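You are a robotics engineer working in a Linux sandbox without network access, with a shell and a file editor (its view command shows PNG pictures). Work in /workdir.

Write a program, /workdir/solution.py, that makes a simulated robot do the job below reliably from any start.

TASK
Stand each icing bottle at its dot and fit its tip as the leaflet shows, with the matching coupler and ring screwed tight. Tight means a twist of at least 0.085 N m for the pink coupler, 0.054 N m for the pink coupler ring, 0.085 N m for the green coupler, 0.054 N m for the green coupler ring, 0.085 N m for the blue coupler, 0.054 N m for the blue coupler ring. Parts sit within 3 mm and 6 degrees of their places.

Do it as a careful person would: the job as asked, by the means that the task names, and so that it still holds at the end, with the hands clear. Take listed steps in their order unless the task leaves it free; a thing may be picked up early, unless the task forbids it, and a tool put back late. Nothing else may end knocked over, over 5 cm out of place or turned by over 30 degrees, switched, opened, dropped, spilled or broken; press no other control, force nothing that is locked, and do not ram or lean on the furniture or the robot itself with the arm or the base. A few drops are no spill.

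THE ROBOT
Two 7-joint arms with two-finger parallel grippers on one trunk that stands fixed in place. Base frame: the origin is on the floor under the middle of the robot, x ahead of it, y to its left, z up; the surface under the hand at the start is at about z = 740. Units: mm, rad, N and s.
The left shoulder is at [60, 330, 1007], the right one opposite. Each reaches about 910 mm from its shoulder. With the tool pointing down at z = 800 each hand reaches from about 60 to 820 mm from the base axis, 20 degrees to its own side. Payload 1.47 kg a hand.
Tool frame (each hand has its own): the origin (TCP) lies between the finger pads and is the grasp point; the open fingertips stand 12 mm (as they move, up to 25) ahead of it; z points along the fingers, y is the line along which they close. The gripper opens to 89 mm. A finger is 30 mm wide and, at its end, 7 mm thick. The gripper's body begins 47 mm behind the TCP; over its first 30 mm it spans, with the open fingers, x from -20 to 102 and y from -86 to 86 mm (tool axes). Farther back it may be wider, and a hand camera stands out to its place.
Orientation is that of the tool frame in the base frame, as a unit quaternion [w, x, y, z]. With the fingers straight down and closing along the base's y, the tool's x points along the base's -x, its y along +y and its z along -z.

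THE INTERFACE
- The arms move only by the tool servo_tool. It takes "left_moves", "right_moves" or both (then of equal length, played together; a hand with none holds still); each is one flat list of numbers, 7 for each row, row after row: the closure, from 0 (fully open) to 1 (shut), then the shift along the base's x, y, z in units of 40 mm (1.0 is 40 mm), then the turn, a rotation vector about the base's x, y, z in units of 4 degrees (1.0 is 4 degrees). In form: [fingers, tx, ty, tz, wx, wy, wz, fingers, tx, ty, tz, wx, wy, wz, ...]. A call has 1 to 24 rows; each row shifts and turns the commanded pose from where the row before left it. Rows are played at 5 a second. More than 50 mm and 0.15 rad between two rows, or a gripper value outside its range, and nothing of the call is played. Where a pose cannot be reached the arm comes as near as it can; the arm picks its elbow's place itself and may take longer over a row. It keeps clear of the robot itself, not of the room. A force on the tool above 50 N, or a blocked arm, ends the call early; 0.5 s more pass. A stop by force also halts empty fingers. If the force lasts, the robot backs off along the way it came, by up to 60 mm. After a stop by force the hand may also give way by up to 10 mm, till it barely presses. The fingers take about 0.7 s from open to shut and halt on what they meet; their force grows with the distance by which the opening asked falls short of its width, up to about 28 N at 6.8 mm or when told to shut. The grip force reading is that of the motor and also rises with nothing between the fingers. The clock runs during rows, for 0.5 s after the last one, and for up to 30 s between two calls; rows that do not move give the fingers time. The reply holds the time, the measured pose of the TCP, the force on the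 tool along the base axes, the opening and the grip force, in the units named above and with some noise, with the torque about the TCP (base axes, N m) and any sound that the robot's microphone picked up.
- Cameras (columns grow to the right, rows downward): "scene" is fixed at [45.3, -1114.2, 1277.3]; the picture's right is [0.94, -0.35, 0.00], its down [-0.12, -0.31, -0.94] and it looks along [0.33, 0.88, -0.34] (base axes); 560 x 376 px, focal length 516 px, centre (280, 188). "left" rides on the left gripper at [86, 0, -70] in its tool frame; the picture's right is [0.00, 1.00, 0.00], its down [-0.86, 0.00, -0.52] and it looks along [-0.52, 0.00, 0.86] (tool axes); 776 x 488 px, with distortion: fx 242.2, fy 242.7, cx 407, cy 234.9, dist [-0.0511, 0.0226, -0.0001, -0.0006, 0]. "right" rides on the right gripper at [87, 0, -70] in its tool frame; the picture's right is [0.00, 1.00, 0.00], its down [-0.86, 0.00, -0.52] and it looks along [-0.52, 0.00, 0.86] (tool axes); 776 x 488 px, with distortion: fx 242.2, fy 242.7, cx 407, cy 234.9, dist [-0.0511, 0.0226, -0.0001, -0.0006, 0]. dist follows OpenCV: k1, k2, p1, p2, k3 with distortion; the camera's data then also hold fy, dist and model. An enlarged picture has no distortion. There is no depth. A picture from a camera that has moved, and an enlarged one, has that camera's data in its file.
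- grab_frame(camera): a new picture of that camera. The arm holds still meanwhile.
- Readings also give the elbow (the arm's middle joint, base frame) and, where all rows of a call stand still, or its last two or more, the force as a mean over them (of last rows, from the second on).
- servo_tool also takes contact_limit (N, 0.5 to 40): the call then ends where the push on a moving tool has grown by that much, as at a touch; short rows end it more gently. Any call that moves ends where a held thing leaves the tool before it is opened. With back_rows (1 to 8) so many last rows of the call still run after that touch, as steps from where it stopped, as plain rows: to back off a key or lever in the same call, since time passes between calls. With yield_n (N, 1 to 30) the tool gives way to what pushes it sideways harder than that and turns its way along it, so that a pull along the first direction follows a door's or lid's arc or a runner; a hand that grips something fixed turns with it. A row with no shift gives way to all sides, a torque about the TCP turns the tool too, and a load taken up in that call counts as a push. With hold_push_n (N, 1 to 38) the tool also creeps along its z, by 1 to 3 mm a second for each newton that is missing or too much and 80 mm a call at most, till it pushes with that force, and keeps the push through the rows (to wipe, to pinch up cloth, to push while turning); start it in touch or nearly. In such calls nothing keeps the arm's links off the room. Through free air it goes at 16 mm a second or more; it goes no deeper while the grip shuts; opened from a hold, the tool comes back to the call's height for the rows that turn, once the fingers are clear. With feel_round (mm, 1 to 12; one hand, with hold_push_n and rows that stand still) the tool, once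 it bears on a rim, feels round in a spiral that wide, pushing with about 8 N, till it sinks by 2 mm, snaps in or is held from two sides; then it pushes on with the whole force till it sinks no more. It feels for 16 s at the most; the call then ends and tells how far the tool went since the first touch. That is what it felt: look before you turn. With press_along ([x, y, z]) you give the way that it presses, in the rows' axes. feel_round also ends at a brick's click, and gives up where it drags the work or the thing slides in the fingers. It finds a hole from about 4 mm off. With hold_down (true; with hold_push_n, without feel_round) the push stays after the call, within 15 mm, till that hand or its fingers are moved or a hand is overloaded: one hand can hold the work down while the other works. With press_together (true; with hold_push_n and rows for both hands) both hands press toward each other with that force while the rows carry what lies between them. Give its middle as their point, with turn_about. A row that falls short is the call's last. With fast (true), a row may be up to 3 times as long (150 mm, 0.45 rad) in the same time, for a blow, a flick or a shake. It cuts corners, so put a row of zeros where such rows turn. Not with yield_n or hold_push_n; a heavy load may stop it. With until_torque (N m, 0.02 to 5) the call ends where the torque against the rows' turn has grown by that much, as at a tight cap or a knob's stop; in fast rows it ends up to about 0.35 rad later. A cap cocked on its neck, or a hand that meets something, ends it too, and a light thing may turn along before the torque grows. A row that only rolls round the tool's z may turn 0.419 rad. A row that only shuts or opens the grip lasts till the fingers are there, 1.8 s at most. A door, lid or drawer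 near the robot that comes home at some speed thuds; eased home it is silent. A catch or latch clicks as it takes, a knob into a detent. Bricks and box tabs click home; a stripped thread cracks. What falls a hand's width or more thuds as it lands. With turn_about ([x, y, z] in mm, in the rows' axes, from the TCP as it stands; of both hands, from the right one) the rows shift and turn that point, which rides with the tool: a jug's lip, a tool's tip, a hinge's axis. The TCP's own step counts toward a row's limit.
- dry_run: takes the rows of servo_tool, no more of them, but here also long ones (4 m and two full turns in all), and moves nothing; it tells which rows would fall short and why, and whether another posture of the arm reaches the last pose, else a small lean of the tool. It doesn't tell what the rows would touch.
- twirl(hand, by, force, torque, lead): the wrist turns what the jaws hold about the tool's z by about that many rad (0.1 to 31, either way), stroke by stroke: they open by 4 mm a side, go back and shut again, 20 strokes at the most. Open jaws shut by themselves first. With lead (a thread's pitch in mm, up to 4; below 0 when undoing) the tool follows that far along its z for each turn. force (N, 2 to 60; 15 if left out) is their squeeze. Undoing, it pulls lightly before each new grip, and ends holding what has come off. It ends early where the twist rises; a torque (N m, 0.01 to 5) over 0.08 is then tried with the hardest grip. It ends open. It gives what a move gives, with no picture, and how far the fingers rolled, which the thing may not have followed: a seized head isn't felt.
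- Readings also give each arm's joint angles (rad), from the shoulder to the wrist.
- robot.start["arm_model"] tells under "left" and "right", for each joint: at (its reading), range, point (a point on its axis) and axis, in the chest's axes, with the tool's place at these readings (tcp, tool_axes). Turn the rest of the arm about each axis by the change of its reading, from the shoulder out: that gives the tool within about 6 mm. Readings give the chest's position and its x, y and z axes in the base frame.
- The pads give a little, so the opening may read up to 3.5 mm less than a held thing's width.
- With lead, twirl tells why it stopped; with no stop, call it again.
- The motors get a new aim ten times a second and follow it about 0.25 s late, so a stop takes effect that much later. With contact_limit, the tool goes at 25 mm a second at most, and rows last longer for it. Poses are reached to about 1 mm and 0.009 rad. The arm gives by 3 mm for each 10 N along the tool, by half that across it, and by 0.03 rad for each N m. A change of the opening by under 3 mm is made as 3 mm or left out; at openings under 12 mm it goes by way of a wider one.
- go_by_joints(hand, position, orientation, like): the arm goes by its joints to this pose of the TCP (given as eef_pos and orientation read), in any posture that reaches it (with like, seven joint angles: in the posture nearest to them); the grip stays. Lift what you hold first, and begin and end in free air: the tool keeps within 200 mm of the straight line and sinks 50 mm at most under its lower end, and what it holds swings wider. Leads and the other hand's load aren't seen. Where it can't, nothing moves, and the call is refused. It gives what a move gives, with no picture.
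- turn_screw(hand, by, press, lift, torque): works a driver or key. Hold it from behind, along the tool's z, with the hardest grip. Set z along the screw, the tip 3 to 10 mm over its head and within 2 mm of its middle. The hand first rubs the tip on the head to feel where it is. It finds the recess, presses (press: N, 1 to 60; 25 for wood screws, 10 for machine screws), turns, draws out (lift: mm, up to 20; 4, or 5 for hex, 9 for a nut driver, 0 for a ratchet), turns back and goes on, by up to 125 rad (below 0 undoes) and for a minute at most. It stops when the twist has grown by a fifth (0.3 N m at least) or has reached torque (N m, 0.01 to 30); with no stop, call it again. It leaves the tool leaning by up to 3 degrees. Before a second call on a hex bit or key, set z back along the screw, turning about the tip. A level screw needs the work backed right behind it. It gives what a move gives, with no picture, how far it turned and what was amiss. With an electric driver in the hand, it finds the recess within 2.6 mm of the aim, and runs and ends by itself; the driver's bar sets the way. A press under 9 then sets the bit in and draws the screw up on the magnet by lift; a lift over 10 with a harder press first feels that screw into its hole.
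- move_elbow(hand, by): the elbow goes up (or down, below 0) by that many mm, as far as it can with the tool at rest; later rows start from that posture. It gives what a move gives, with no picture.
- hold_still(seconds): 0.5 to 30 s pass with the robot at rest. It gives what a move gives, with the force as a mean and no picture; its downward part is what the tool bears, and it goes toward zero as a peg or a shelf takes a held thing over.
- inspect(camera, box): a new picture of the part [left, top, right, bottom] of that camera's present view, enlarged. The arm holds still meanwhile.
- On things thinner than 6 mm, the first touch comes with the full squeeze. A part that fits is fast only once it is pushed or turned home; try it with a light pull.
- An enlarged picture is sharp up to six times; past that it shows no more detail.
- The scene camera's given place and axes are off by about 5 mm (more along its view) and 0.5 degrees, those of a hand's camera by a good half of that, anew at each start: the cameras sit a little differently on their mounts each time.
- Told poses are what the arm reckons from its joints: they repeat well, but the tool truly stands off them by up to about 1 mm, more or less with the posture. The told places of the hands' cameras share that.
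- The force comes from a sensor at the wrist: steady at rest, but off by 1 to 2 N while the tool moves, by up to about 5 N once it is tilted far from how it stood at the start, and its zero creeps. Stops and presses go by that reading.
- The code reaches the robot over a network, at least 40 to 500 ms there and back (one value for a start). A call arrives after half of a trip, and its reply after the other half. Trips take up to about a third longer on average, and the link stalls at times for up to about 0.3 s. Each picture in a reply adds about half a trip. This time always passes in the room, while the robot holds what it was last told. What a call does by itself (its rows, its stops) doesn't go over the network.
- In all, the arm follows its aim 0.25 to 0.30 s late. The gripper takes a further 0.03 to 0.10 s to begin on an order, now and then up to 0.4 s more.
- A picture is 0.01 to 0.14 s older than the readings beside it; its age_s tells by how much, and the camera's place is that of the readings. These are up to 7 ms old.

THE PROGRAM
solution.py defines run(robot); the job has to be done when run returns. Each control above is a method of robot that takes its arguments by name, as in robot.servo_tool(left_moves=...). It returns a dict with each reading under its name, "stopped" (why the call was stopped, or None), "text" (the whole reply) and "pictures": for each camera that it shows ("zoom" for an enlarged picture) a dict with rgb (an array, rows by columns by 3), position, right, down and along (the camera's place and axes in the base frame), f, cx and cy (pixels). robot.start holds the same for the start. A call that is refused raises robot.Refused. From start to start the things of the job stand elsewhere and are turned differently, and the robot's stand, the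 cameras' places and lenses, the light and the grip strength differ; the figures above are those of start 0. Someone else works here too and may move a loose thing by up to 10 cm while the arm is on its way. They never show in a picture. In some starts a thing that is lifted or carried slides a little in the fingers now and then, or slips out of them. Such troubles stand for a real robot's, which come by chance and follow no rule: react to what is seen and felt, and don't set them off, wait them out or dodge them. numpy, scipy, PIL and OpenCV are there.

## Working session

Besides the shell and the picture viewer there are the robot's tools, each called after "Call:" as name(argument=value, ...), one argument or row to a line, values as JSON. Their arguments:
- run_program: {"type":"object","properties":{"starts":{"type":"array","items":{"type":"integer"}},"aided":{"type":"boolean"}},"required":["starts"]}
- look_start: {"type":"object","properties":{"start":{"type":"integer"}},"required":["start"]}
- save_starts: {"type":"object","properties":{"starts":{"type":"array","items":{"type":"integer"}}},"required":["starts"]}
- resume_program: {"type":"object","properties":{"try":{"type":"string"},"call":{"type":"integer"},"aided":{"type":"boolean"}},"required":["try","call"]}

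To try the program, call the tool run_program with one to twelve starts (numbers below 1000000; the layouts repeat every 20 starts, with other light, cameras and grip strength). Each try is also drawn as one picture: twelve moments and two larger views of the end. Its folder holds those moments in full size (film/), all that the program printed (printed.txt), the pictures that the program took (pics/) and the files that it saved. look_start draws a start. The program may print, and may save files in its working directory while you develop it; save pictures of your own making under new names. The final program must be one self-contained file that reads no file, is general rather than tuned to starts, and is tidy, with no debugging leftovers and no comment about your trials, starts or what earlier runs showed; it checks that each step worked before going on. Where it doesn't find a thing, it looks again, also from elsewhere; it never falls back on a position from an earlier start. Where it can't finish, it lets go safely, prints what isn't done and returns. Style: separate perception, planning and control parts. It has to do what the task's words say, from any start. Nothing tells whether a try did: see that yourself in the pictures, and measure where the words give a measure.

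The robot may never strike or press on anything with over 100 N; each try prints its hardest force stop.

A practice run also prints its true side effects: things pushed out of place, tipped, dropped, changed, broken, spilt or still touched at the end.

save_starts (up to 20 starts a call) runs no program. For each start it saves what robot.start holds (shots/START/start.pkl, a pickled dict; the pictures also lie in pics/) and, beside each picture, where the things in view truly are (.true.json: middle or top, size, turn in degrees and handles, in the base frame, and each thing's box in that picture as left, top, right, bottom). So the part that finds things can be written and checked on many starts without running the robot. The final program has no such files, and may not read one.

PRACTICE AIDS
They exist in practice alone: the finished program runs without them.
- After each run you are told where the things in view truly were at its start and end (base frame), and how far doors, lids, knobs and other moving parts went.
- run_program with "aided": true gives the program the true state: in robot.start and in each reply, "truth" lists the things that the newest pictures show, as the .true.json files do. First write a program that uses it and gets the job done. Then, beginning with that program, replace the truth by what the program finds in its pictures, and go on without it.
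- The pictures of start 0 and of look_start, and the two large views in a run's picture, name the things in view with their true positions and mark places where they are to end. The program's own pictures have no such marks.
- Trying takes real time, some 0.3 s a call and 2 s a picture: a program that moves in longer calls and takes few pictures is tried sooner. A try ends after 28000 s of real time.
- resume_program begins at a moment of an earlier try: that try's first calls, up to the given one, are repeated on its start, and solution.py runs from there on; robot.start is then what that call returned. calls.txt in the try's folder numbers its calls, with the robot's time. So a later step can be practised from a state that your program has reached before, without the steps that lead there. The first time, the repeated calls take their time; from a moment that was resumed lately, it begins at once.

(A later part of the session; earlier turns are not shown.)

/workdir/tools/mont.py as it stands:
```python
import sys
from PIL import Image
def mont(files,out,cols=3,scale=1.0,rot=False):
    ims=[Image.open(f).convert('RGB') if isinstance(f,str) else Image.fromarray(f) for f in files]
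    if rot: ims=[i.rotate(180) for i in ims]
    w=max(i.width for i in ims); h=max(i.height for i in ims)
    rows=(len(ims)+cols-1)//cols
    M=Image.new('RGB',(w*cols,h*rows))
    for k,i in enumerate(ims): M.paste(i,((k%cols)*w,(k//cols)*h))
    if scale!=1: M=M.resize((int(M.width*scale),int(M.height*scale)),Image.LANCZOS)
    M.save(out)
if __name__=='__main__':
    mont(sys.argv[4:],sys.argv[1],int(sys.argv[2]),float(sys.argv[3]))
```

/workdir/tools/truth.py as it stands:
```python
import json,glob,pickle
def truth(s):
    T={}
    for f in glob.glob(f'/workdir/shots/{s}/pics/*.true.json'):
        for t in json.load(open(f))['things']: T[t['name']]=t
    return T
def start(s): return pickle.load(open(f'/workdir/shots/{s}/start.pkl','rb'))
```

View /workdir/view/a.png

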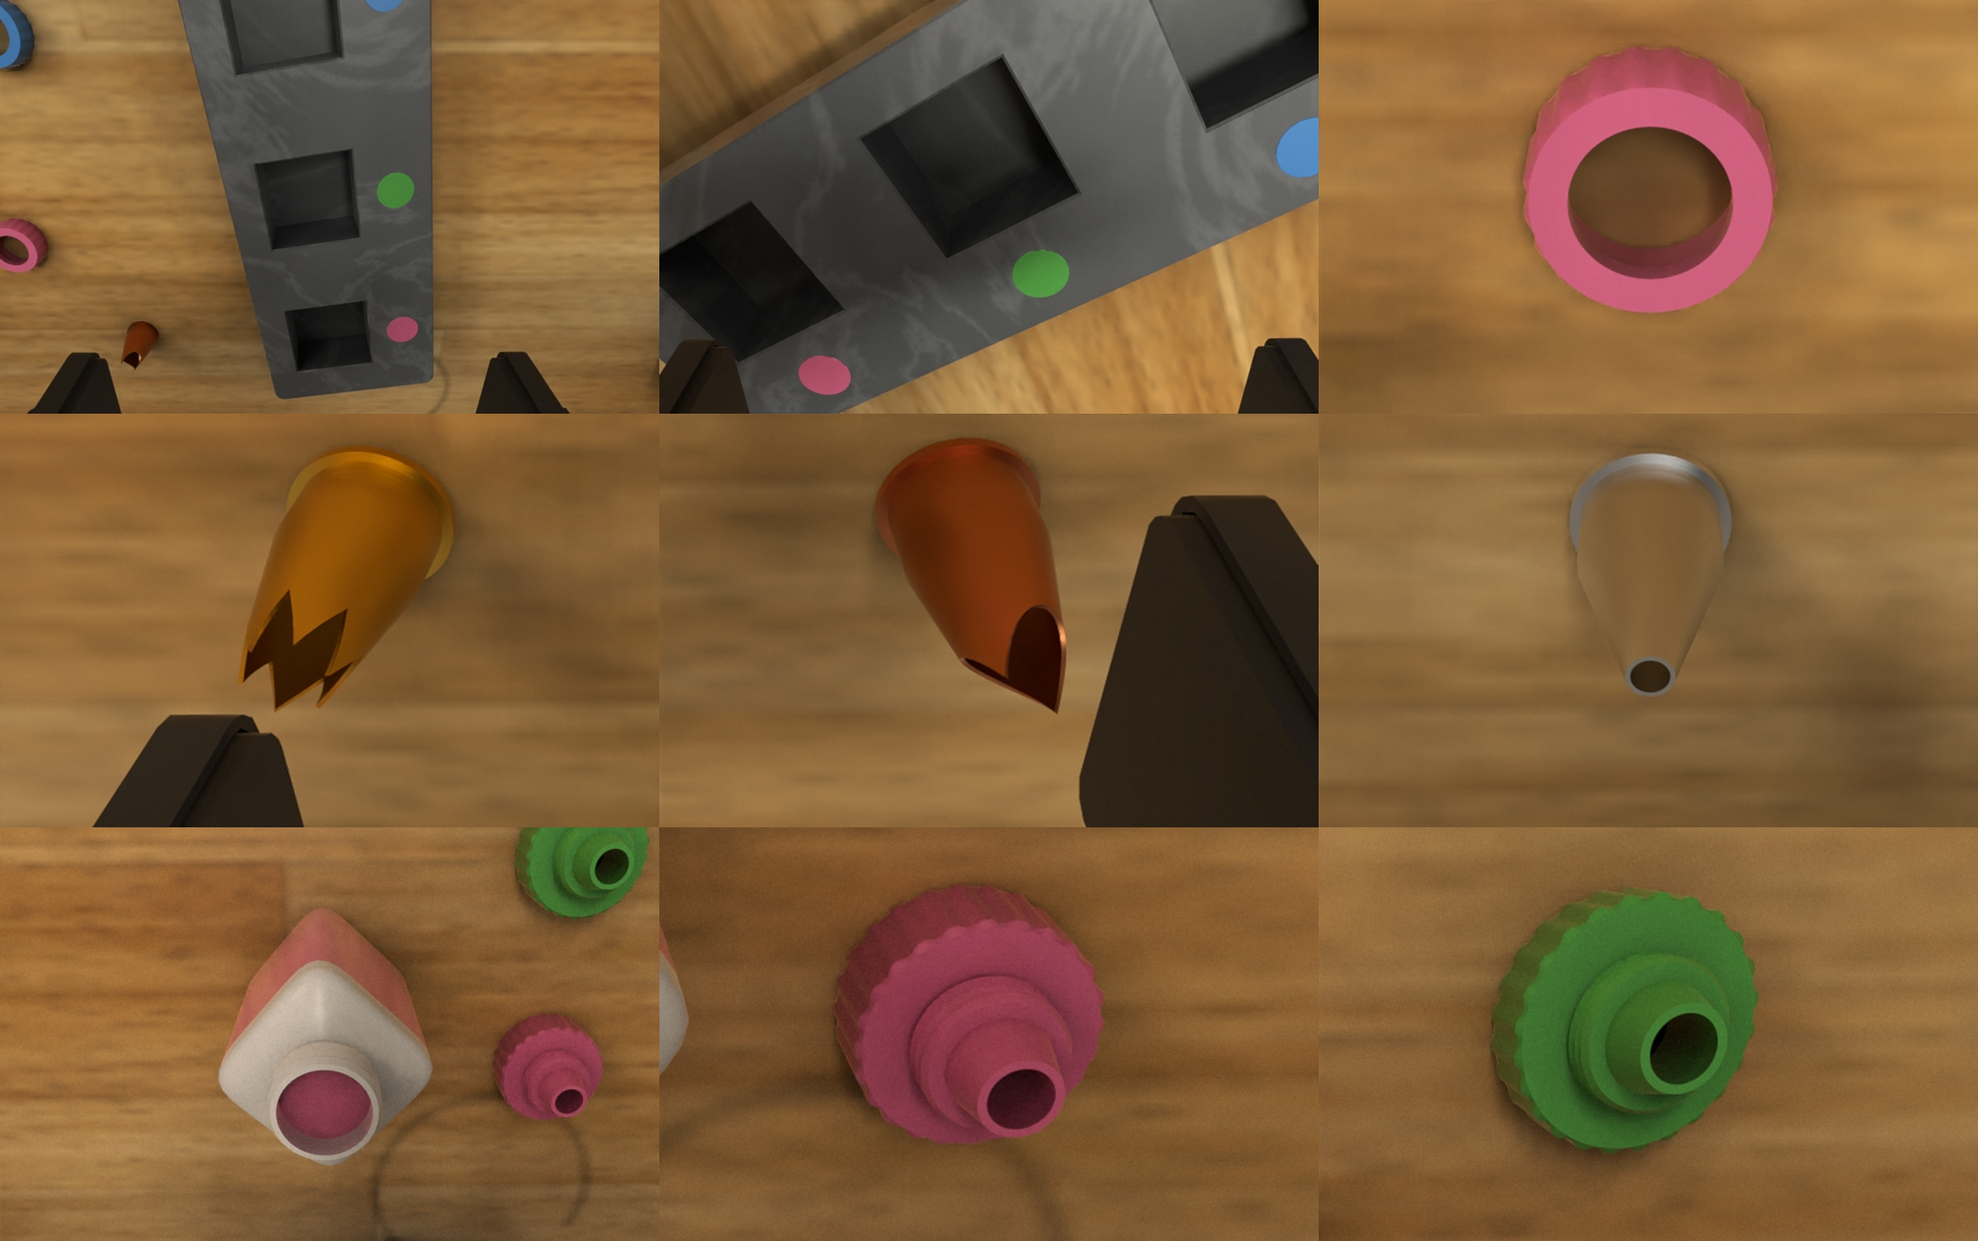

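View /workdir/view/b.png

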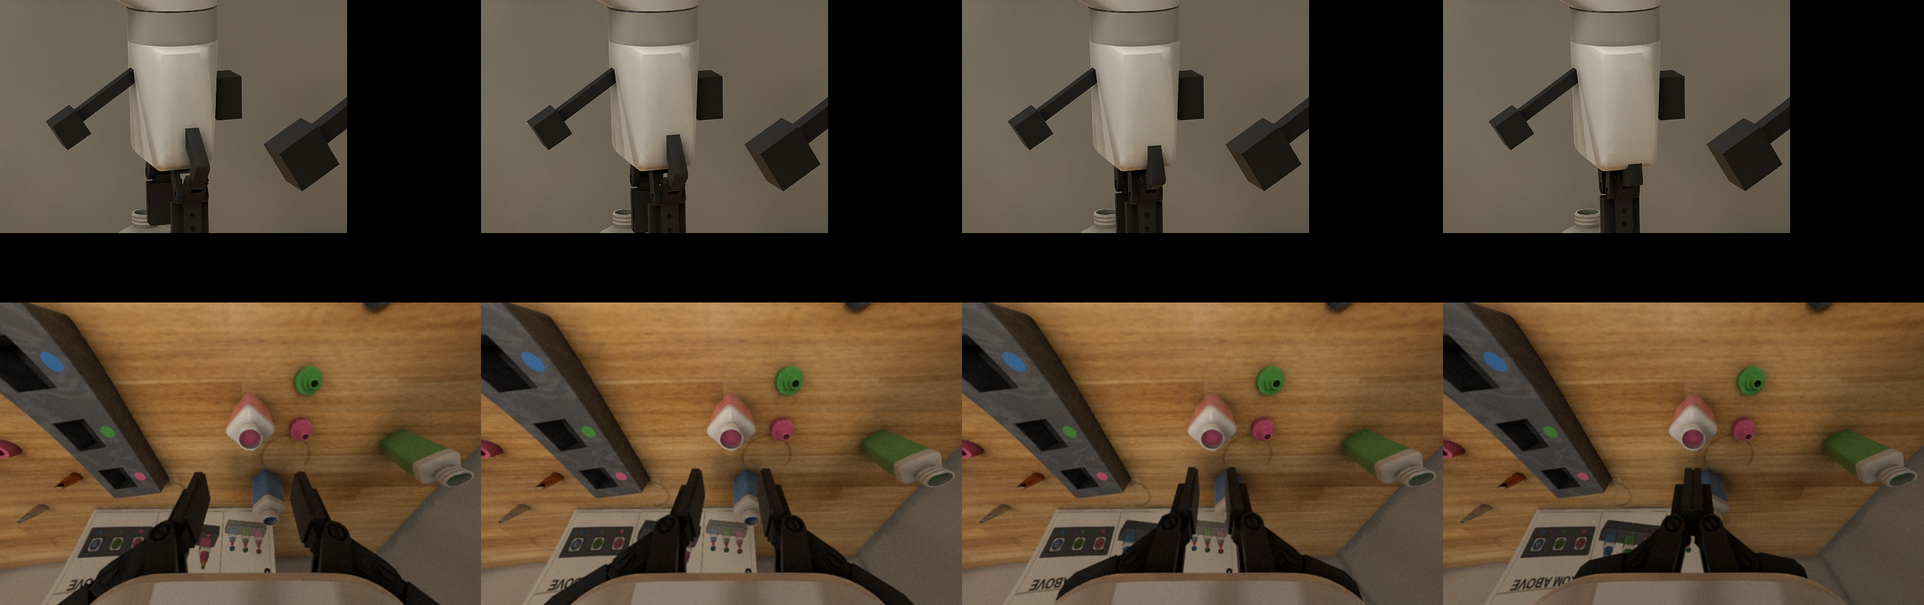

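```bash
cd /workdir; cat > /tmp/t1.py <<'E'
import pickle, numpy as np, cv2
L=pickle.load(open('runs/005_start0/log.pkl','rb'))
base=None
for e in L:
    p=e['pic']
    if 'dist' in p: base=p; continue
    h,w=p['rgb'].shape[:2]
    for off in (0.0,0.5):
        u,v=np.meshgrid(np.arange(w)+off,np.arange(h)+off)
        x=(u-p['cx'])/p['f']; y=(v-p['cy'])/p['f']; r2=x*x+y*y; k1,k2,p1,p2,k3=base['dist']
        k=1+k1*r2+k2*r2*r2
        U=base['cx']+base['f']*(x*k+2*p1*x*y+p2*(r2+2*x*x))-off; V=base['cy']+base['fy']*(y*k+p1*(r2+2*y*y)+2*p2*x*y)-off
        a=cv2.remap(base['rgb'],U.astype('f4'),V.astype('f4'),cv2.INTER_CUBIC)[...,1].astype('f4')
        s=p['f']/base['f']
        b=cv2.GaussianBlur(p['rgb'][...,1].astype('f4'),(0,0),s*0.9)
        W=np.eye(2,3,dtype='f4')
        cc,W=cv2.findTransformECC(a,b,W,cv2.MOTION_TRANSLATION)
        print(off,round(s,2),np.round(W[:,2]/s,2),round(cc,3),end='   ')
    print()
import sys; sys.path.insert(0,'tools')
from truth import *
from scipy.spatial.transform import Rotation as Rot
for s in range(20):
    d=start(s)
    for h in ('left','right'):
        w,x,y,z=d[h+'_orientation']; R=Rot.from_quat([x,y,z,w]).as_matrix(); p=d['pictures'][h]
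        print(s,h[0],np.round(R.T@(p['position']-d[h+'_eef_pos'])),np.round(R.T@p['along'],2),np.round(R.T@p['right'],2),p['f'],p['cx'],p['cy'],end=' | ')
    print()
E
python3 /tmp/t1.py
```

```text
0.0 2.26 [0.5  0.18] 0.994   0.5 2.26 [ 0.21 -0.11] 0.996   
0.0 3.08 [0.46 0.27] 0.996   0.5 3.08 [ 0.11 -0.08] 0.996   
0.0 6.74 [0.56 0.32] 0.987   0.5 6.74 [ 0.13 -0.1 ] 0.988   
0.0 7.08 [0.5  0.32] 0.984   0.5 7.08 [ 0.07 -0.11] 0.983   
0.0 7.72 [0.42 0.46] 0.995   0.5 7.72 [-0.03  0.02] 0.995   
0.0 6.96 [0.75 0.5 ] 0.942   0.5 6.96 [0.33 0.07] 0.934   
0.0 3.19 [0.29 0.13] 0.989   0.5 3.19 [-0.05 -0.21] 0.991   
0.0 7.78 [0.44 0.19] 0.978   0.5 7.78 [ 0.   -0.24] 0.983   
0.0 6.33 [0.16 0.16] 0.967   0.5 6.33 [-0.27 -0.27] 0.968   
0 l [ 87.   0. -70.] [-0.52  0.    0.86] [-0.  1. -0.] 242.2 407.0 234.9 | 0 r [ 87.   1. -70.] [-0.52  0.    0.86] [ 0.  1. -0.] 242.2 407.0 234.9 | 
1 l [ 86.   0. -70.] [-0.52 -0.    0.86] [-0.  1. -0.] 242.2 407.0 234.9 | 1 r [ 86.  -0. -70.] [-0.52 -0.    0.86] [-0.  1.  0.] 242.2 407.0 234.9 | 
2 l [ 87.  -1. -70.] [-0.52  0.    0.86] [-0.  1. -0.] 242.2 407.0 234.9 | 2 r [ 87.   0. -70.] [-0.52 -0.    0.86] [-0.  1. -0.] 242.2 407.0 234.9 | 
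3 l [ 87.   0. -70.] [-0.52 -0.    0.86] [0. 1. 0.] 242.2 407.0 234.9 | 3 r [ 86.   0. -70.] [-0.52  0.    0.86] [ 0.  1. -0.] 242.2 407.0 234.9 | 
4 l [ 86.   1. -70.] [-0.52 -0.    0.86] [-0.  1.  0.] 242.2 407.0 234.9 | 4 r [ 86.   0. -70.] [-0.52 -0.    0.86] [-0.  1.  0.] 242.2 407.0 234.9 | 
5 l [ 85.  -1. -70.] [-0.52  0.    0.86] [-0.  1. -0.] 242.2 407.0 234.9 | 5 r [ 87.  -0. -70.] [-0.52  0.    0.86] [-0.  1. -0.] 242.2 407.0 234.9 | 
6 l [ 87.  -1. -70.] [-0.52  0.    0.86] [ 0.  1. -0.] 242.2 407.0 234.9 | 6 r [ 87.   0. -70.] [-0.52  0.    0.86] [0. 1. 0.] 242.2 407.0 234.9 | 
7 l [ 87.  -0. -70.] [-0.52  0.    0.86] [-0.  1. -0.] 242.2 407.0 234.9 | 7 r [ 86.   1. -70.] [-0.52 -0.    0.86] [-0.  1. -0.] 242.2 407.0 234.9 | 
8 l [ 86.   1. -70.] [-0.52  0.    0.86] [ 0.  1. -0.] 242.2 407.0 234.9 | 8 r [ 86.  -0. -71.] [-0.52  0.    0.86] [ 0.  1. -0.] 242.2 407.0 234.9 | 
9 l [ 85.   1. -70.] [-0.52  0.    0.86] [-0.  1. -0.] 242.2 407.0 234.9 | 9 r [ 86.  -0. -71.] [-0.52  0.    0.86] [ 0.  1. -0.] 242.2 407.0 234.9 | 
10 l [ 86.  -1. -70.] [-0.52 -0.    0.86] [0. 1. 0.] 242.2 407.0 234.9 | 10 r [ 86.  -0. -70.] [-0.52 -0.    0.86] [0. 1. 0.] 242.2 407.0 234.9 | 
11 l [ 86.   0. -70.] [-0.52  0.    0.86] [ 0.  1. -0.] 242.2 407.0 234.9 | 11 r [ 86.  -0. -70.] [-0.52  0.    0.86] [-0.  1. -0.] 242.2 407.0 234.9 | 
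12 l [ 86.  -1. -70.] [-0.52  0.    0.86] [ 0.  1. -0.] 242.2 407.0 234.9 | 12 r [ 87.   0. -70.] [-0.52  0.    0.86] [ 0.  1. -0.] 242.2 407.0 234.9 | 
13 l [ 85.   0. -70.] [-0.52  0.    0.86] [ 0.  1. -0.] 242.2 407.0 234.9 | 13 r [ 86.  -0. -70.] [-0.52  0.    0.86] [ 0.  1. -0.] 242.2 407.0 234.9 | 
14 l [ 87.   1. -70.] [-0.52 -0.    0.86] [-0.  1.  0.] 242.2 407.0 234.9 | 14 r [ 86.   0. -70.] [-0.52  0.    0.86] [ 0.  1. -0.] 242.2 407.0 234.9 | 
15 l [ 86.   1. -70.] [-0.52  0.    0.86] [0. 1. 0.] 242.2 407.0 234.9 | 15 r [ 86.  -0. -70.] [-0.52  0.    0.86] [0. 1. 0.] 242.2 407.0 234.9 | 
16 l [ 86.   1. -70.] [-0.52 -0.    0.86] [0. 1. 0.] 242.2 407.0 234.9 | 16 r [ 86.   0. -71.] [-0.52 -0.    0.86] [0. 1. 0.] 242.2 407.0 234.9 | 
17 l [ 86.   0. -70.] [-0.52  0.    0.86] [ 0.  1. -0.] 242.2 407.0 234.9 | 17 r [ 86.   0. -70.] [-0.52  0.    0.86] [-0.  1. -0.] 242.2 407.0 234.9 | 
18 l [ 86.   0. -70.] [-0.52 -0.    0.86] [-0.  1.  0.] 242.2 407.0 234.9 | 18 r [ 86.   0. -70.] [-0.52 -0.    0.86] [-0.  1.  0.] 242.2 407.0 234.9 | 
19 l [ 85.   0. -70.] [-0.52  0.    0.86] [ 0.  1. -0.] 242.2 407.0 234.9 | 19 r [ 86.  -0. -70.] [-0.52 -0.    0.86] [-0.  1.  0.] 242.2 407.0 234.9 | 
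```

```bash
mkdir -p /workdir/src /workdir/dev; cd /workdir; cat > dev/lib0.py <<'E'
import numpy as np, pickle, time, math
from scipy.spatial.transform import Rotation as Rot
LOG=[]
def rotv(v): return Rot.from_rotvec(v).as_matrix()
def logR(R): return Rot.from_matrix(R).as_rotvec()
def R_of(r,h):
    w,x,y,z=r[h+'_orientation']; return Rot.from_quat([x,y,z,w]).as_matrix()
def down(yaw,tilt=0): return rotv([0,0,yaw])@rotv([0,-tilt,0])@np.diag([-1.,1,-1])
def ahead(w): return 12+math.sqrt(55**2-(w/2-8.98)**2)-42.04
class B:
    def __init__(s,robot):
        s.robot=robot; s.r=robot.start; s.g={h:max(0,1-s.r[h+'_width']/88.9) for h in ('left','right')}; s.p={}; s.R={}
        s.T={}
        s.note(s.r)
        for h in s.g: s.sync(h)
    def note(s,r):
        for t in r.get('truth',[]) or []: s.T[t['name']]=t
    def sync(s,h): s.p[h]=np.array(s.r[h+'_eef_pos']); s.R[h]=R_of(s.r,h)
    def call(s,name,**k):
        r=getattr(s.robot,name)(**k)
        if 'left_eef_pos' in r: s.r=r
        s.note(r)
        if r['stopped']: print('STOP',name,r['stopped'])
        return r
    def show(s,h,tag=''):
        r=s.r
        extra=[l for l in r['text'].split('\n') if not l.startswith(('time','left_','right_','chest','left joints','right joints'))]
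        print(tag,'t',r['time'],r[h+'_eef_pos'],'err',np.round(r[h+'_eef_pos']-s.p[h],1),np.round(logR(R_of(r,h)@s.R[h].T),3),'F',r[h+'_wrist_force'],'M',r[h+'_torque'],'w',r[h+'_width'],r[h+'_finger_force'],'q7',r[h+'_joint angles'][6],extra or '')
    def move(s,h,p,R=None,rv=None,step=35,still=0,**kw):
        if rv is None: rv=logR(R@s.R[h].T) if R is not None else np.zeros(3)
        rv=np.array(rv,float); d=np.array(p)-s.p[h]
        n=int(max(1,np.ceil(np.linalg.norm(d)/step),np.ceil(np.linalg.norm(rv)/0.14)))
        rows=[[s.g[h],*(d/n/40),*(np.degrees(rv)/n/4)]]*n+[[s.g[h],0,0,0,0,0,0]]*still
        s.p[h]=s.p[h]+d; s.R[h]=rotv(rv)@s.R[h]
        for i in range(0,len(rows),24):
            r=s.call('servo_tool',**{h+'_moves':[float(x) for row in rows[i:i+24] for x in row]},**kw)
            if r['stopped']: s.show(h,'stopped'); s.sync(h); break
        return r
    def grip(s,h,w):
        s.g[h]=float(np.clip(1-w/88.9,0,1))
        return s.call('servo_tool',**{h+'_moves':[s.g[h],0,0,0,0,0,0]})
    def keep(s,h,pic,tag): LOG.append(dict(h=h,tag=tag,pos=s.r[h+'_eef_pos'],q=s.r[h+'_orientation'],w=s.r[h+'_width'],pic=dict(pic),truth=dict(s.T)))
    def frame(s,h,tag=''):
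        pic=s.call('grab_frame',camera=h)['pictures'][h]; s.keep(h,pic,tag); return pic
    def zoom(s,h,P,hf,tag='',cam=None):
        st=s.robot.start; 
        if cam=='scene':
            p=st['pictures']['scene']; d=np.array(P)-p['position']; z=d@p['along']; u,v=p['cx']+p['f']*d@p['right']/z,p['cy']+p['f']*d@p['down']/z; a=hf*p['f']/z
        else:
            d=R_of(s.r,h).T@(np.array(P)-s.r[h+'_eef_pos'])-[86.3,0,-70]
            z=d@[-.516,0,.8566]; x,y=d[1]/z,d@[-.8566,0,-.516]/z
            r2=x*x+y*y; k=1-.0511*r2+.0226*r2*r2
            u,v=407+242.2*x*k,234.9+242.7*y*k; a=hf*242/z
        try: r=s.call('inspect',camera=cam or h,box=[int(u-a),int(v-a),int(u+a),int(v+a)])
        except s.robot.Refused as e: print('refused',e); return
        s.keep(h,r['pictures']['zoom'],tag)
    def c(s,n): return np.array(s.T[n]['centre'])
def save(): pickle.dump(LOG,open('log.pkl','wb'))
E
cat dev/lib0.py - > solution.py <<'E'
def run(robot):
    b=B(robot)
    h='right'
    b.move(h,[450,-230,930],down(0)); b.show(h)
    for i in range(4): b.call('hold_still',seconds=0.5); b.show(h)
    b.frame(h,'cal')
    for yaw,p in ((-1.6,[450,-230,930]),(-3.2,[450,-230,930]),(-3.2,[450,-100,900]),(-4.4,[450,-100,900]),(-1.0,[520,-150,870])):
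        b.move(h,p,rv=[0,0,yaw-b.__dict__.get('yaw',0)],still=5); b.yaw=yaw; b.show(h); b.frame(h,'cal')
        if p[1]>-200:
            for q in ((465,36,776),(386,24,776),(544,48,776)): b.zoom(h,q,50,'stand')
    b.move(h,[450,-230,900],down(0))
    for n in ('gold star tip','copper leaf tip','steel round tip','green coupler ring'):
        c=b.c(n)
        b.move(h,[c[0],c[1],880],down(0)); b.move(h,[c[0],c[1],825],still=5); b.show(h); b.zoom(h,c,22,n)
    b.move(h,[450,-330,880],down(0,0.8))
    b.move(h,[440,-365,795],still=5); b.show(h); b.zoom(h,b.c('green coupler ring'),22,'side'); b.frame(h,'side')
    b.move(h,[490,-220,797],still=5); b.show(h); b.zoom(h,b.c('gold star tip'),25,'side');b.zoom(h,b.c('copper leaf tip'),25,'side')
    b.move(h,[490,-220,860]); b.move(h,[620,-200,860]);  b.move(h,[620,-200,797],still=5); b.zoom(h,b.c('steel round tip'),25,'side')
    b.move(h,[450,-300,950],down(0))
    h='left'
    b.move(h,[400,330,950],down(0),still=5); b.show(h); b.frame(h,'cal'); b.yaw=0
    for yaw,p in ((-1.6,[400,330,950]),(-3.2,[400,330,950]),(-3.2,[400,200,920]),(-4.4,[400,200,920]),(-1.0,[420,350,890])):
        b.move(h,p,rv=[0,0,yaw-b.yaw],still=5); b.yaw=yaw; b.show(h); b.frame(h,'cal')
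        b.zoom(h,b.c('pink icing bottle')+[0,0,10],55,'pink icing bottle'); b.zoom(h,b.c('green coupler'),28,'green coupler')
    b.move(h,[380,350,900],down(0))
    b.move(h,[350,330,900],down(0,0.8)); b.move(h,[350,335,810],still=5); b.show(h);  b.frame(h,'side')
    b.zoom(h,b.c('green coupler'),25,'side'); b.zoom(h,b.c('pink icing bottle'),55,'side')
    b.move(h,[385,280,850],still=5);b.zoom(h,b.c('pink icing bottle')+[0,0,35],30,'side')
    save()
E
```

```text
(no output)
```

Call:
run_program(
  starts=[0],
  aided=true,
)

```text
start 0: the program ran to its end; ended at 110 s after 82 calls; force stops 0; side effects: none; picture: runs/006_start0/film.png
truly, at the start (base frame, mm): icing bottle stand middle [465.0, 36.0, 758.0], turned -171.0 degrees; pink icing bottle middle [444.0, 271.0, 787.0], turned 48.0 degrees; gold star tip middle [539.0, -212.0, 757.0], turned 66.0 degrees; green icing bottle middle [502.0, 526.0, 787.0], turned 127.0 degrees; copper leaf tip middle [574.0, -85.0, 757.0], turned 49.0 degrees; blue icing bottle middle [583.0, 301.0, 787.0], turned 54.0 degrees; steel round tip middle [665.0, -212.0, 757.0], turned -40.0 degrees; pink coupler middle [471.0, 351.0, 757.0], turned -120.0 degrees; pink coupler ring middle [504.0, -145.0, 746.0], turned -36.0 degrees; green coupler middle [400.0, 350.0, 757.0], turned 53.0 degrees; green coupler ring middle [481.0, -365.0, 746.0], turned -165.0 degrees; blue coupler middle [306.0, 414.0, 757.0], turned 109.0 degrees; blue coupler ring middle [394.0, -121.0, 746.0], turned -103.0 degrees; icing bottle leaflet middle [768.0, 108.0, 873.0], turned -89.0 degrees
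truly, at the end (base frame, mm): icing bottle stand middle [465.0, 36.0, 758.0], turned -171.0 degrees; pink icing bottle middle [444.0, 271.0, 787.0], turned 48.0 degrees; gold star tip middle [539.0, -212.0, 757.0], turned 66.0 degrees; green icing bottle middle [502.0, 526.0, 787.0], turned 127.0 degrees; copper leaf tip middle [574.0, -85.0, 757.0], turned 49.0 degrees; blue icing bottle middle [583.0, 301.0, 787.0], turned 54.0 degrees; steel round tip middle [665.0, -212.0, 757.0], turned -40.0 degrees; pink coupler middle [471.0, 351.0, 757.0], turned -120.0 degrees; pink coupler ring middle [504.0, -145.0, 746.0], turned -36.0 degrees; green coupler middle [400.0, 350.0, 757.0], turned 53.0 degrees; green coupler ring middle [481.0, -365.0, 746.0], turned -165.0 degrees; blue coupler middle [306.0, 414.0, 757.0], turned 109.0 degrees; blue coupler ring middle [394.0, -121.0, 746.0], turned -103.0 degrees; letter o type middle [452.0, -625.0, 749.0], turned -70.0 degrees; letter a type middle [382.0, -635.0, 749.0], turned -5.0 degrees; icing bottle leaflet middle [768.0, 108.0, 873.0], turned -89.0 degrees
ed -229 is not a number from 0 to 488
 t 41.7 [538.8, -212.0, 824.9] err [-0.2  0.  -0.1] [ 0.002 -0.002 -0.002] F [0.2, -0.1, 0.1] M [0.02, 0.03, 0.0] w 88.8 0.0 q7 -2.798 
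 t 46.2 [573.1, -84.6, 825.7] err [-0.9  0.4  0.7] [ 0.002 -0.002 -0.002] F [0.1, 0.2, 0.1] M [-0.03, 0.0, 0.0] w 88.8 0.1 q7 -2.536 
 t 50.8 [664.6, -211.8, 825.3] err [-0.4  0.2  0.3] [ 0.002 -0.002 -0.002] F [0.2, -0.2, 0.1] M [0.04, 0.04, 0.0] w 88.8 0.1 q7 -2.803 
 t 56.2 [480.9, -364.8, 825.7] err [-0.1  0.2  0.7] [ 0.002  0.002 -0.002] F [0.0, 0.1, 0.2] M [-0.02, 0.0, 0.01] w 88.8 0.1 q7 -2.873 
 t 61.3 [439.7, -364.5, 795.8] err [-0.3  0.5  0.8] [0.002 0.003 0.001] F [0.2, -2.7, 0.4] M [0.29, 0.07, 0.3] w 88.8 0.0 q7 -0.951 
 t 64.9 [489.5, -219.8, 798.1] err [-0.5  0.2  1.1] [0.002 0.003 0.001] F [-0.1, -2.8, 0.3] M [0.3, 0.02, 0.3] w 88.8 0.0 q7 -0.93 
 t 76.7 [399.9, 329.9, 949.9] err [-0.1 -0.1 -0.1] [ 0.002  0.    -0.002] F [0.2, 0.3, 0.1] M [-0.04, 0.04, 0.01] w 88.8 0.1 q7 -2.499 
 t 80.6 [399.0, 328.2, 951.0] err [-1.  -1.8  1. ] [0.006 0.003 0.473] F [0.6, 0.3, 0.1] M [-0.05, 0.09, 0.0] w 88.8 0.1 q7 -3.06 ['left hand out of reach, approached as far as the arm can: row 9 (row 9: joint 2, 7 at its end (1 is at the shoulder); short by 2.0 mm and 0.07 rad)']
 t 83.6 [398.6, 327.2, 951.9] err [-1.4 -2.8  1.9] [ 0.007 -0.003  2.064] F [0.2, 0.2, -0.2] M [-0.03, 0.03, 0.0] w 88.8 0.1 q7 -3.063 ['left hand out of reach, approached as far as the arm can: row 1 (row 1: joint 2, 7 at its end (1 is at the shoulder); short by 1.0 mm and 0.122 rad)']
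 t 87.6 [398.6, 197.5, 921.9] err [-1.4 -2.5  1.9] [ 0.007 -0.003  2.064] F [0.1, 0.2, -0.2] M [-0.03, 0.01, 0.0] w 88.8 0.0 q7 -2.869 
refused -24 is not a number from 0 to 488
 t 90.2 [398.1, 196.9, 922.2] err [-1.9 -3.1  2.2] [ 2.000e-03 -2.000e-03  3.003e+00] F [0.1, 0.4, -0.1] M [-0.05, 0.0, 0.01] w 88.8 0.1 q7 -3.065 ['left hand out of reach, approached as far as the arm can: row 3 (row 3: joint 2, 7 at its end (1 is at the shoulder); short by 1.0 mm and 0.14 rad)']
refused -51 is not a number from 0 to 488
 t 98.9 [417.5, 346.9, 892.6] err [-2.5 -3.1  2.6] [-1.000e-03  1.100e-02  3.001e+00] F [0.3, 0.0, 0.0] M [0.0, 0.04, 0.0] w 88.8 0.1 q7 -0.236 
 t 105.6 [357.2, 331.5, 899.0] err [ 7.2 -3.5 89. ] [-1.976  0.019  2.256] F [0.6, -0.3, -0.1] M [0.04, 0.07, 0.03] w 88.8 0.1 q7 0.646 ['left hand out of reach, approached as far as the arm can: row 1 (row 1: joint 4 at its end (1 is at the shoulder); short by 26.0 mm and 0.0 rad)']
```

```bash
cd /workdir; head -n 20 runs/006_start0/printed.txt | cut -c1-330; python3 -c "
import pickle,sys
sys.path.insert(0,'tools')
from mont import mont
L=pickle.load(open('runs/006_start0/log.pkl','rb'))
for i,e in enumerate(L): print(i,e['h'],e['tag'],e['pos'],round(e['pic']['f']))
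mont([e['pic']['rgb'] for e in L if e['tag']=='side'],'view/a.png',3,0.8,rot=True)
"
```

```text
 t 1.9 [450.2, -230.3, 930.4] err [ 0.2 -0.3  0.4] [0.002 0.002 0.002] F [0.2, -0.4, -0.1] M [0.05, 0.03, 0.0] w 88.8 0.1 q7 -2.876 
 t 3.3 [450.3, -230.0, 930.6] err [0.3 0.  0.6] [0. 0. 0.] F [-0.2, 0.0, -0.1] M [0.01, -0.02, 0.0] w 88.8 0.0 q7 -2.873 
 t 4.6 [450.3, -230.0, 930.6] err [0.3 0.  0.6] [0. 0. 0.] F [0.0, -0.2, -0.2] M [0.03, 0.01, 0.0] w 88.8 0.1 q7 -2.873 
 t 5.9 [450.3, -230.0, 930.6] err [0.3 0.  0.6] [0. 0. 0.] F [-0.1, 0.2, -0.2] M [-0.03, -0.02, 0.0] w 88.8 0.0 q7 -2.873 
 t 7.2 [450.3, -230.0, 930.6] err [0.3 0.  0.6] [0. 0. 0.] F [0.1, -0.2, -0.2] M [0.03, 0.02, 0.0] w 88.8 0.1 q7 -2.873 
 t 11.8 [450.3, -230.3, 930.7] err [ 0.3 -0.3  0.7] [ 0.001  0.001 -0.002] F [0.2, 0.0, -0.5] M [0.01, 0.03, 0.0] w 88.8 0.0 q7 -1.295 
 t 16.5 [450.3, -229.5, 930.1] err [0.3 0.5 0.1] [ 0.002  0.002 -0.002] F [-0.1, -0.2, -0.2] M [0.02, -0.02, 0.01] w 88.8 0.0 q7 0.283 
 t 19.5 [450.1, -100.0, 900.2] err [0.1 0.  0.2] [ 0.002  0.002 -0.002] F [0.0, -0.3, -0.2] M [0.05, 0.0, 0.0] w 88.8 0.1 q7 0.599 
 t 24.8 [450.6, -99.6, 900.1] err [0.6 0.4 0.1] [ 0.002 -0.001  0.004] F [-0.1, -0.3, -0.2] M [0.04, -0.02, 0.01] w 88.8 0.2 q7 1.794 
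 t 34.1 [519.6, -150.0, 870.3] err [-0.4  0.   0.3] [ 0.002  0.004 -0.006] F [-0.2, 0.0, 0.1] M [0.0, -0.02, 0.01] w 88.8 0.0 q7 -1.688 
refused -431 is not a number from 0 to 488
refused -1140 is not a number from 0 to 488
refused -229 is not a number from 0 to 488
 t 41.7 [538.8, -212.0, 824.9] err [-0.2  0.  -0.1] [ 0.002 -0.002 -0.002] F [0.2, -0.1, 0.1] M [0.02, 0.03, 0.0] w 88.8 0.0 q7 -2.798 
 t 46.2 [573.1, -84.6, 825.7] err [-0.9  0.4  0.7] [ 0.002 -0.002 -0.002] F [0.1, 0.2, 0.1] M [-0.03, 0.0, 0.0] w 88.8 0.1 q7 -2.536 
 t 50.8 [664.6, -211.8, 825.3] err [-0.4  0.2  0.3] [ 0.002 -0.002 -0.002] F [0.2, -0.2, 0.1] M [0.04, 0.04, 0.0] w 88.8 0.1 q7 -2.803 
 t 56.2 [480.9, -364.8, 825.7] err [-0.1  0.2  0.7] [ 0.002  0.002 -0.002] F [0.0, 0.1, 0.2] M [-0.02, 0.0, 0.01] w 88.8 0.1 q7 -2.873 
 t 61.3 [439.7, -364.5, 795.8] err [-0.3  0.5  0.8] [0.002 0.003 0.001] F [0.2, -2.7, 0.4] M [0.29, 0.07, 0.3] w 88.8 0.0 q7 -0.951 
 t 64.9 [489.5, -219.8, 798.1] err [-0.5  0.2  1.1] [0.002 0.003 0.001] F [-0.1, -2.8, 0.3] M [0.3, 0.02, 0.3] w 88.8 0.0 q7 -0.93 
 t 76.7 [399.9, 329.9, 949.9] err [-0.1 -0.1 -0.1] [ 0.002  0.    -0.002] F [0.2, 0.3, 0.1] M [-0.04, 0.04, 0.01] w 88.8 0.1 q7 -2.499 
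0 right cal [450.3, -230.0, 930.6] 242
1 right cal [450.3, -230.3, 930.7] 242
2 right cal [450.3, -229.5, 930.1] 242
3 right cal [450.1, -100.0, 900.2] 242
4 right stand [450.1, -100.0, 900.2] 984
5 right stand [450.1, -100.0, 900.2] 1181
6 right stand [450.1, -100.0, 900.2] 789
7 right cal [450.6, -99.6, 900.1] 242
8 right stand [450.6, -99.6, 900.1] 1317
9 right stand [450.6, -99.6, 900.1] 1348
10 right stand [450.6, -99.6, 900.1] 1278
11 right cal [519.6, -150.0, 870.3] 242
12 right gold star tip [538.8, -212.0, 824.9] 1816
13 right copper leaf tip [573.1, -84.6, 825.7] 1816
14 right steel round tip [664.6, -211.8, 825.3] 1816
15 right green coupler ring [480.9, -364.8, 825.7] 1904
16 right side [439.7, -364.5, 795.8] 1710
17 right side [439.7, -364.5, 795.8] 242
18 right side [489.5, -219.8, 798.1] 1594
19 right side [489.5, -219.8, 798.1] 1857
20 right side [619.5, -199.5, 797.9] 1530
21 left cal [399.9, 329.9, 949.9] 242
22 left cal [399.0, 328.2, 951.0] 242
23 left pink icing bottle [399.0, 328.2, 951.0] 1211
24 left green coupler [399.0, 328.2, 951.0] 2286
25 left cal [398.6, 327.2, 951.9] 242
26 left pink icing bottle [398.6, 327.2, 951.9] 1211
27 left green coupler [398.6, 327.2, 951.9] 2286
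28 left cal [398.6, 197.5, 921.9] 242
29 left pink icing bottle [398.6, 197.5, 921.9] 807
30 left cal [398.1, 196.9, 922.2] 242
31 left pink icing bottle [398.1, 196.9, 922.2] 760
32 left cal [417.5, 346.9, 892.6] 242
33 left pink icing bottle [417.5, 346.9, 892.6] 624
34 left green coupler [417.5, 346.9, 892.6] 1964
35 left side [357.2, 331.5, 899.0] 242
36 left side [357.2, 331.5, 899.0] 2456
37 left side [357.2, 331.5, 899.0] 958
38 left side [392.3, 276.7, 939.2] 1844
```

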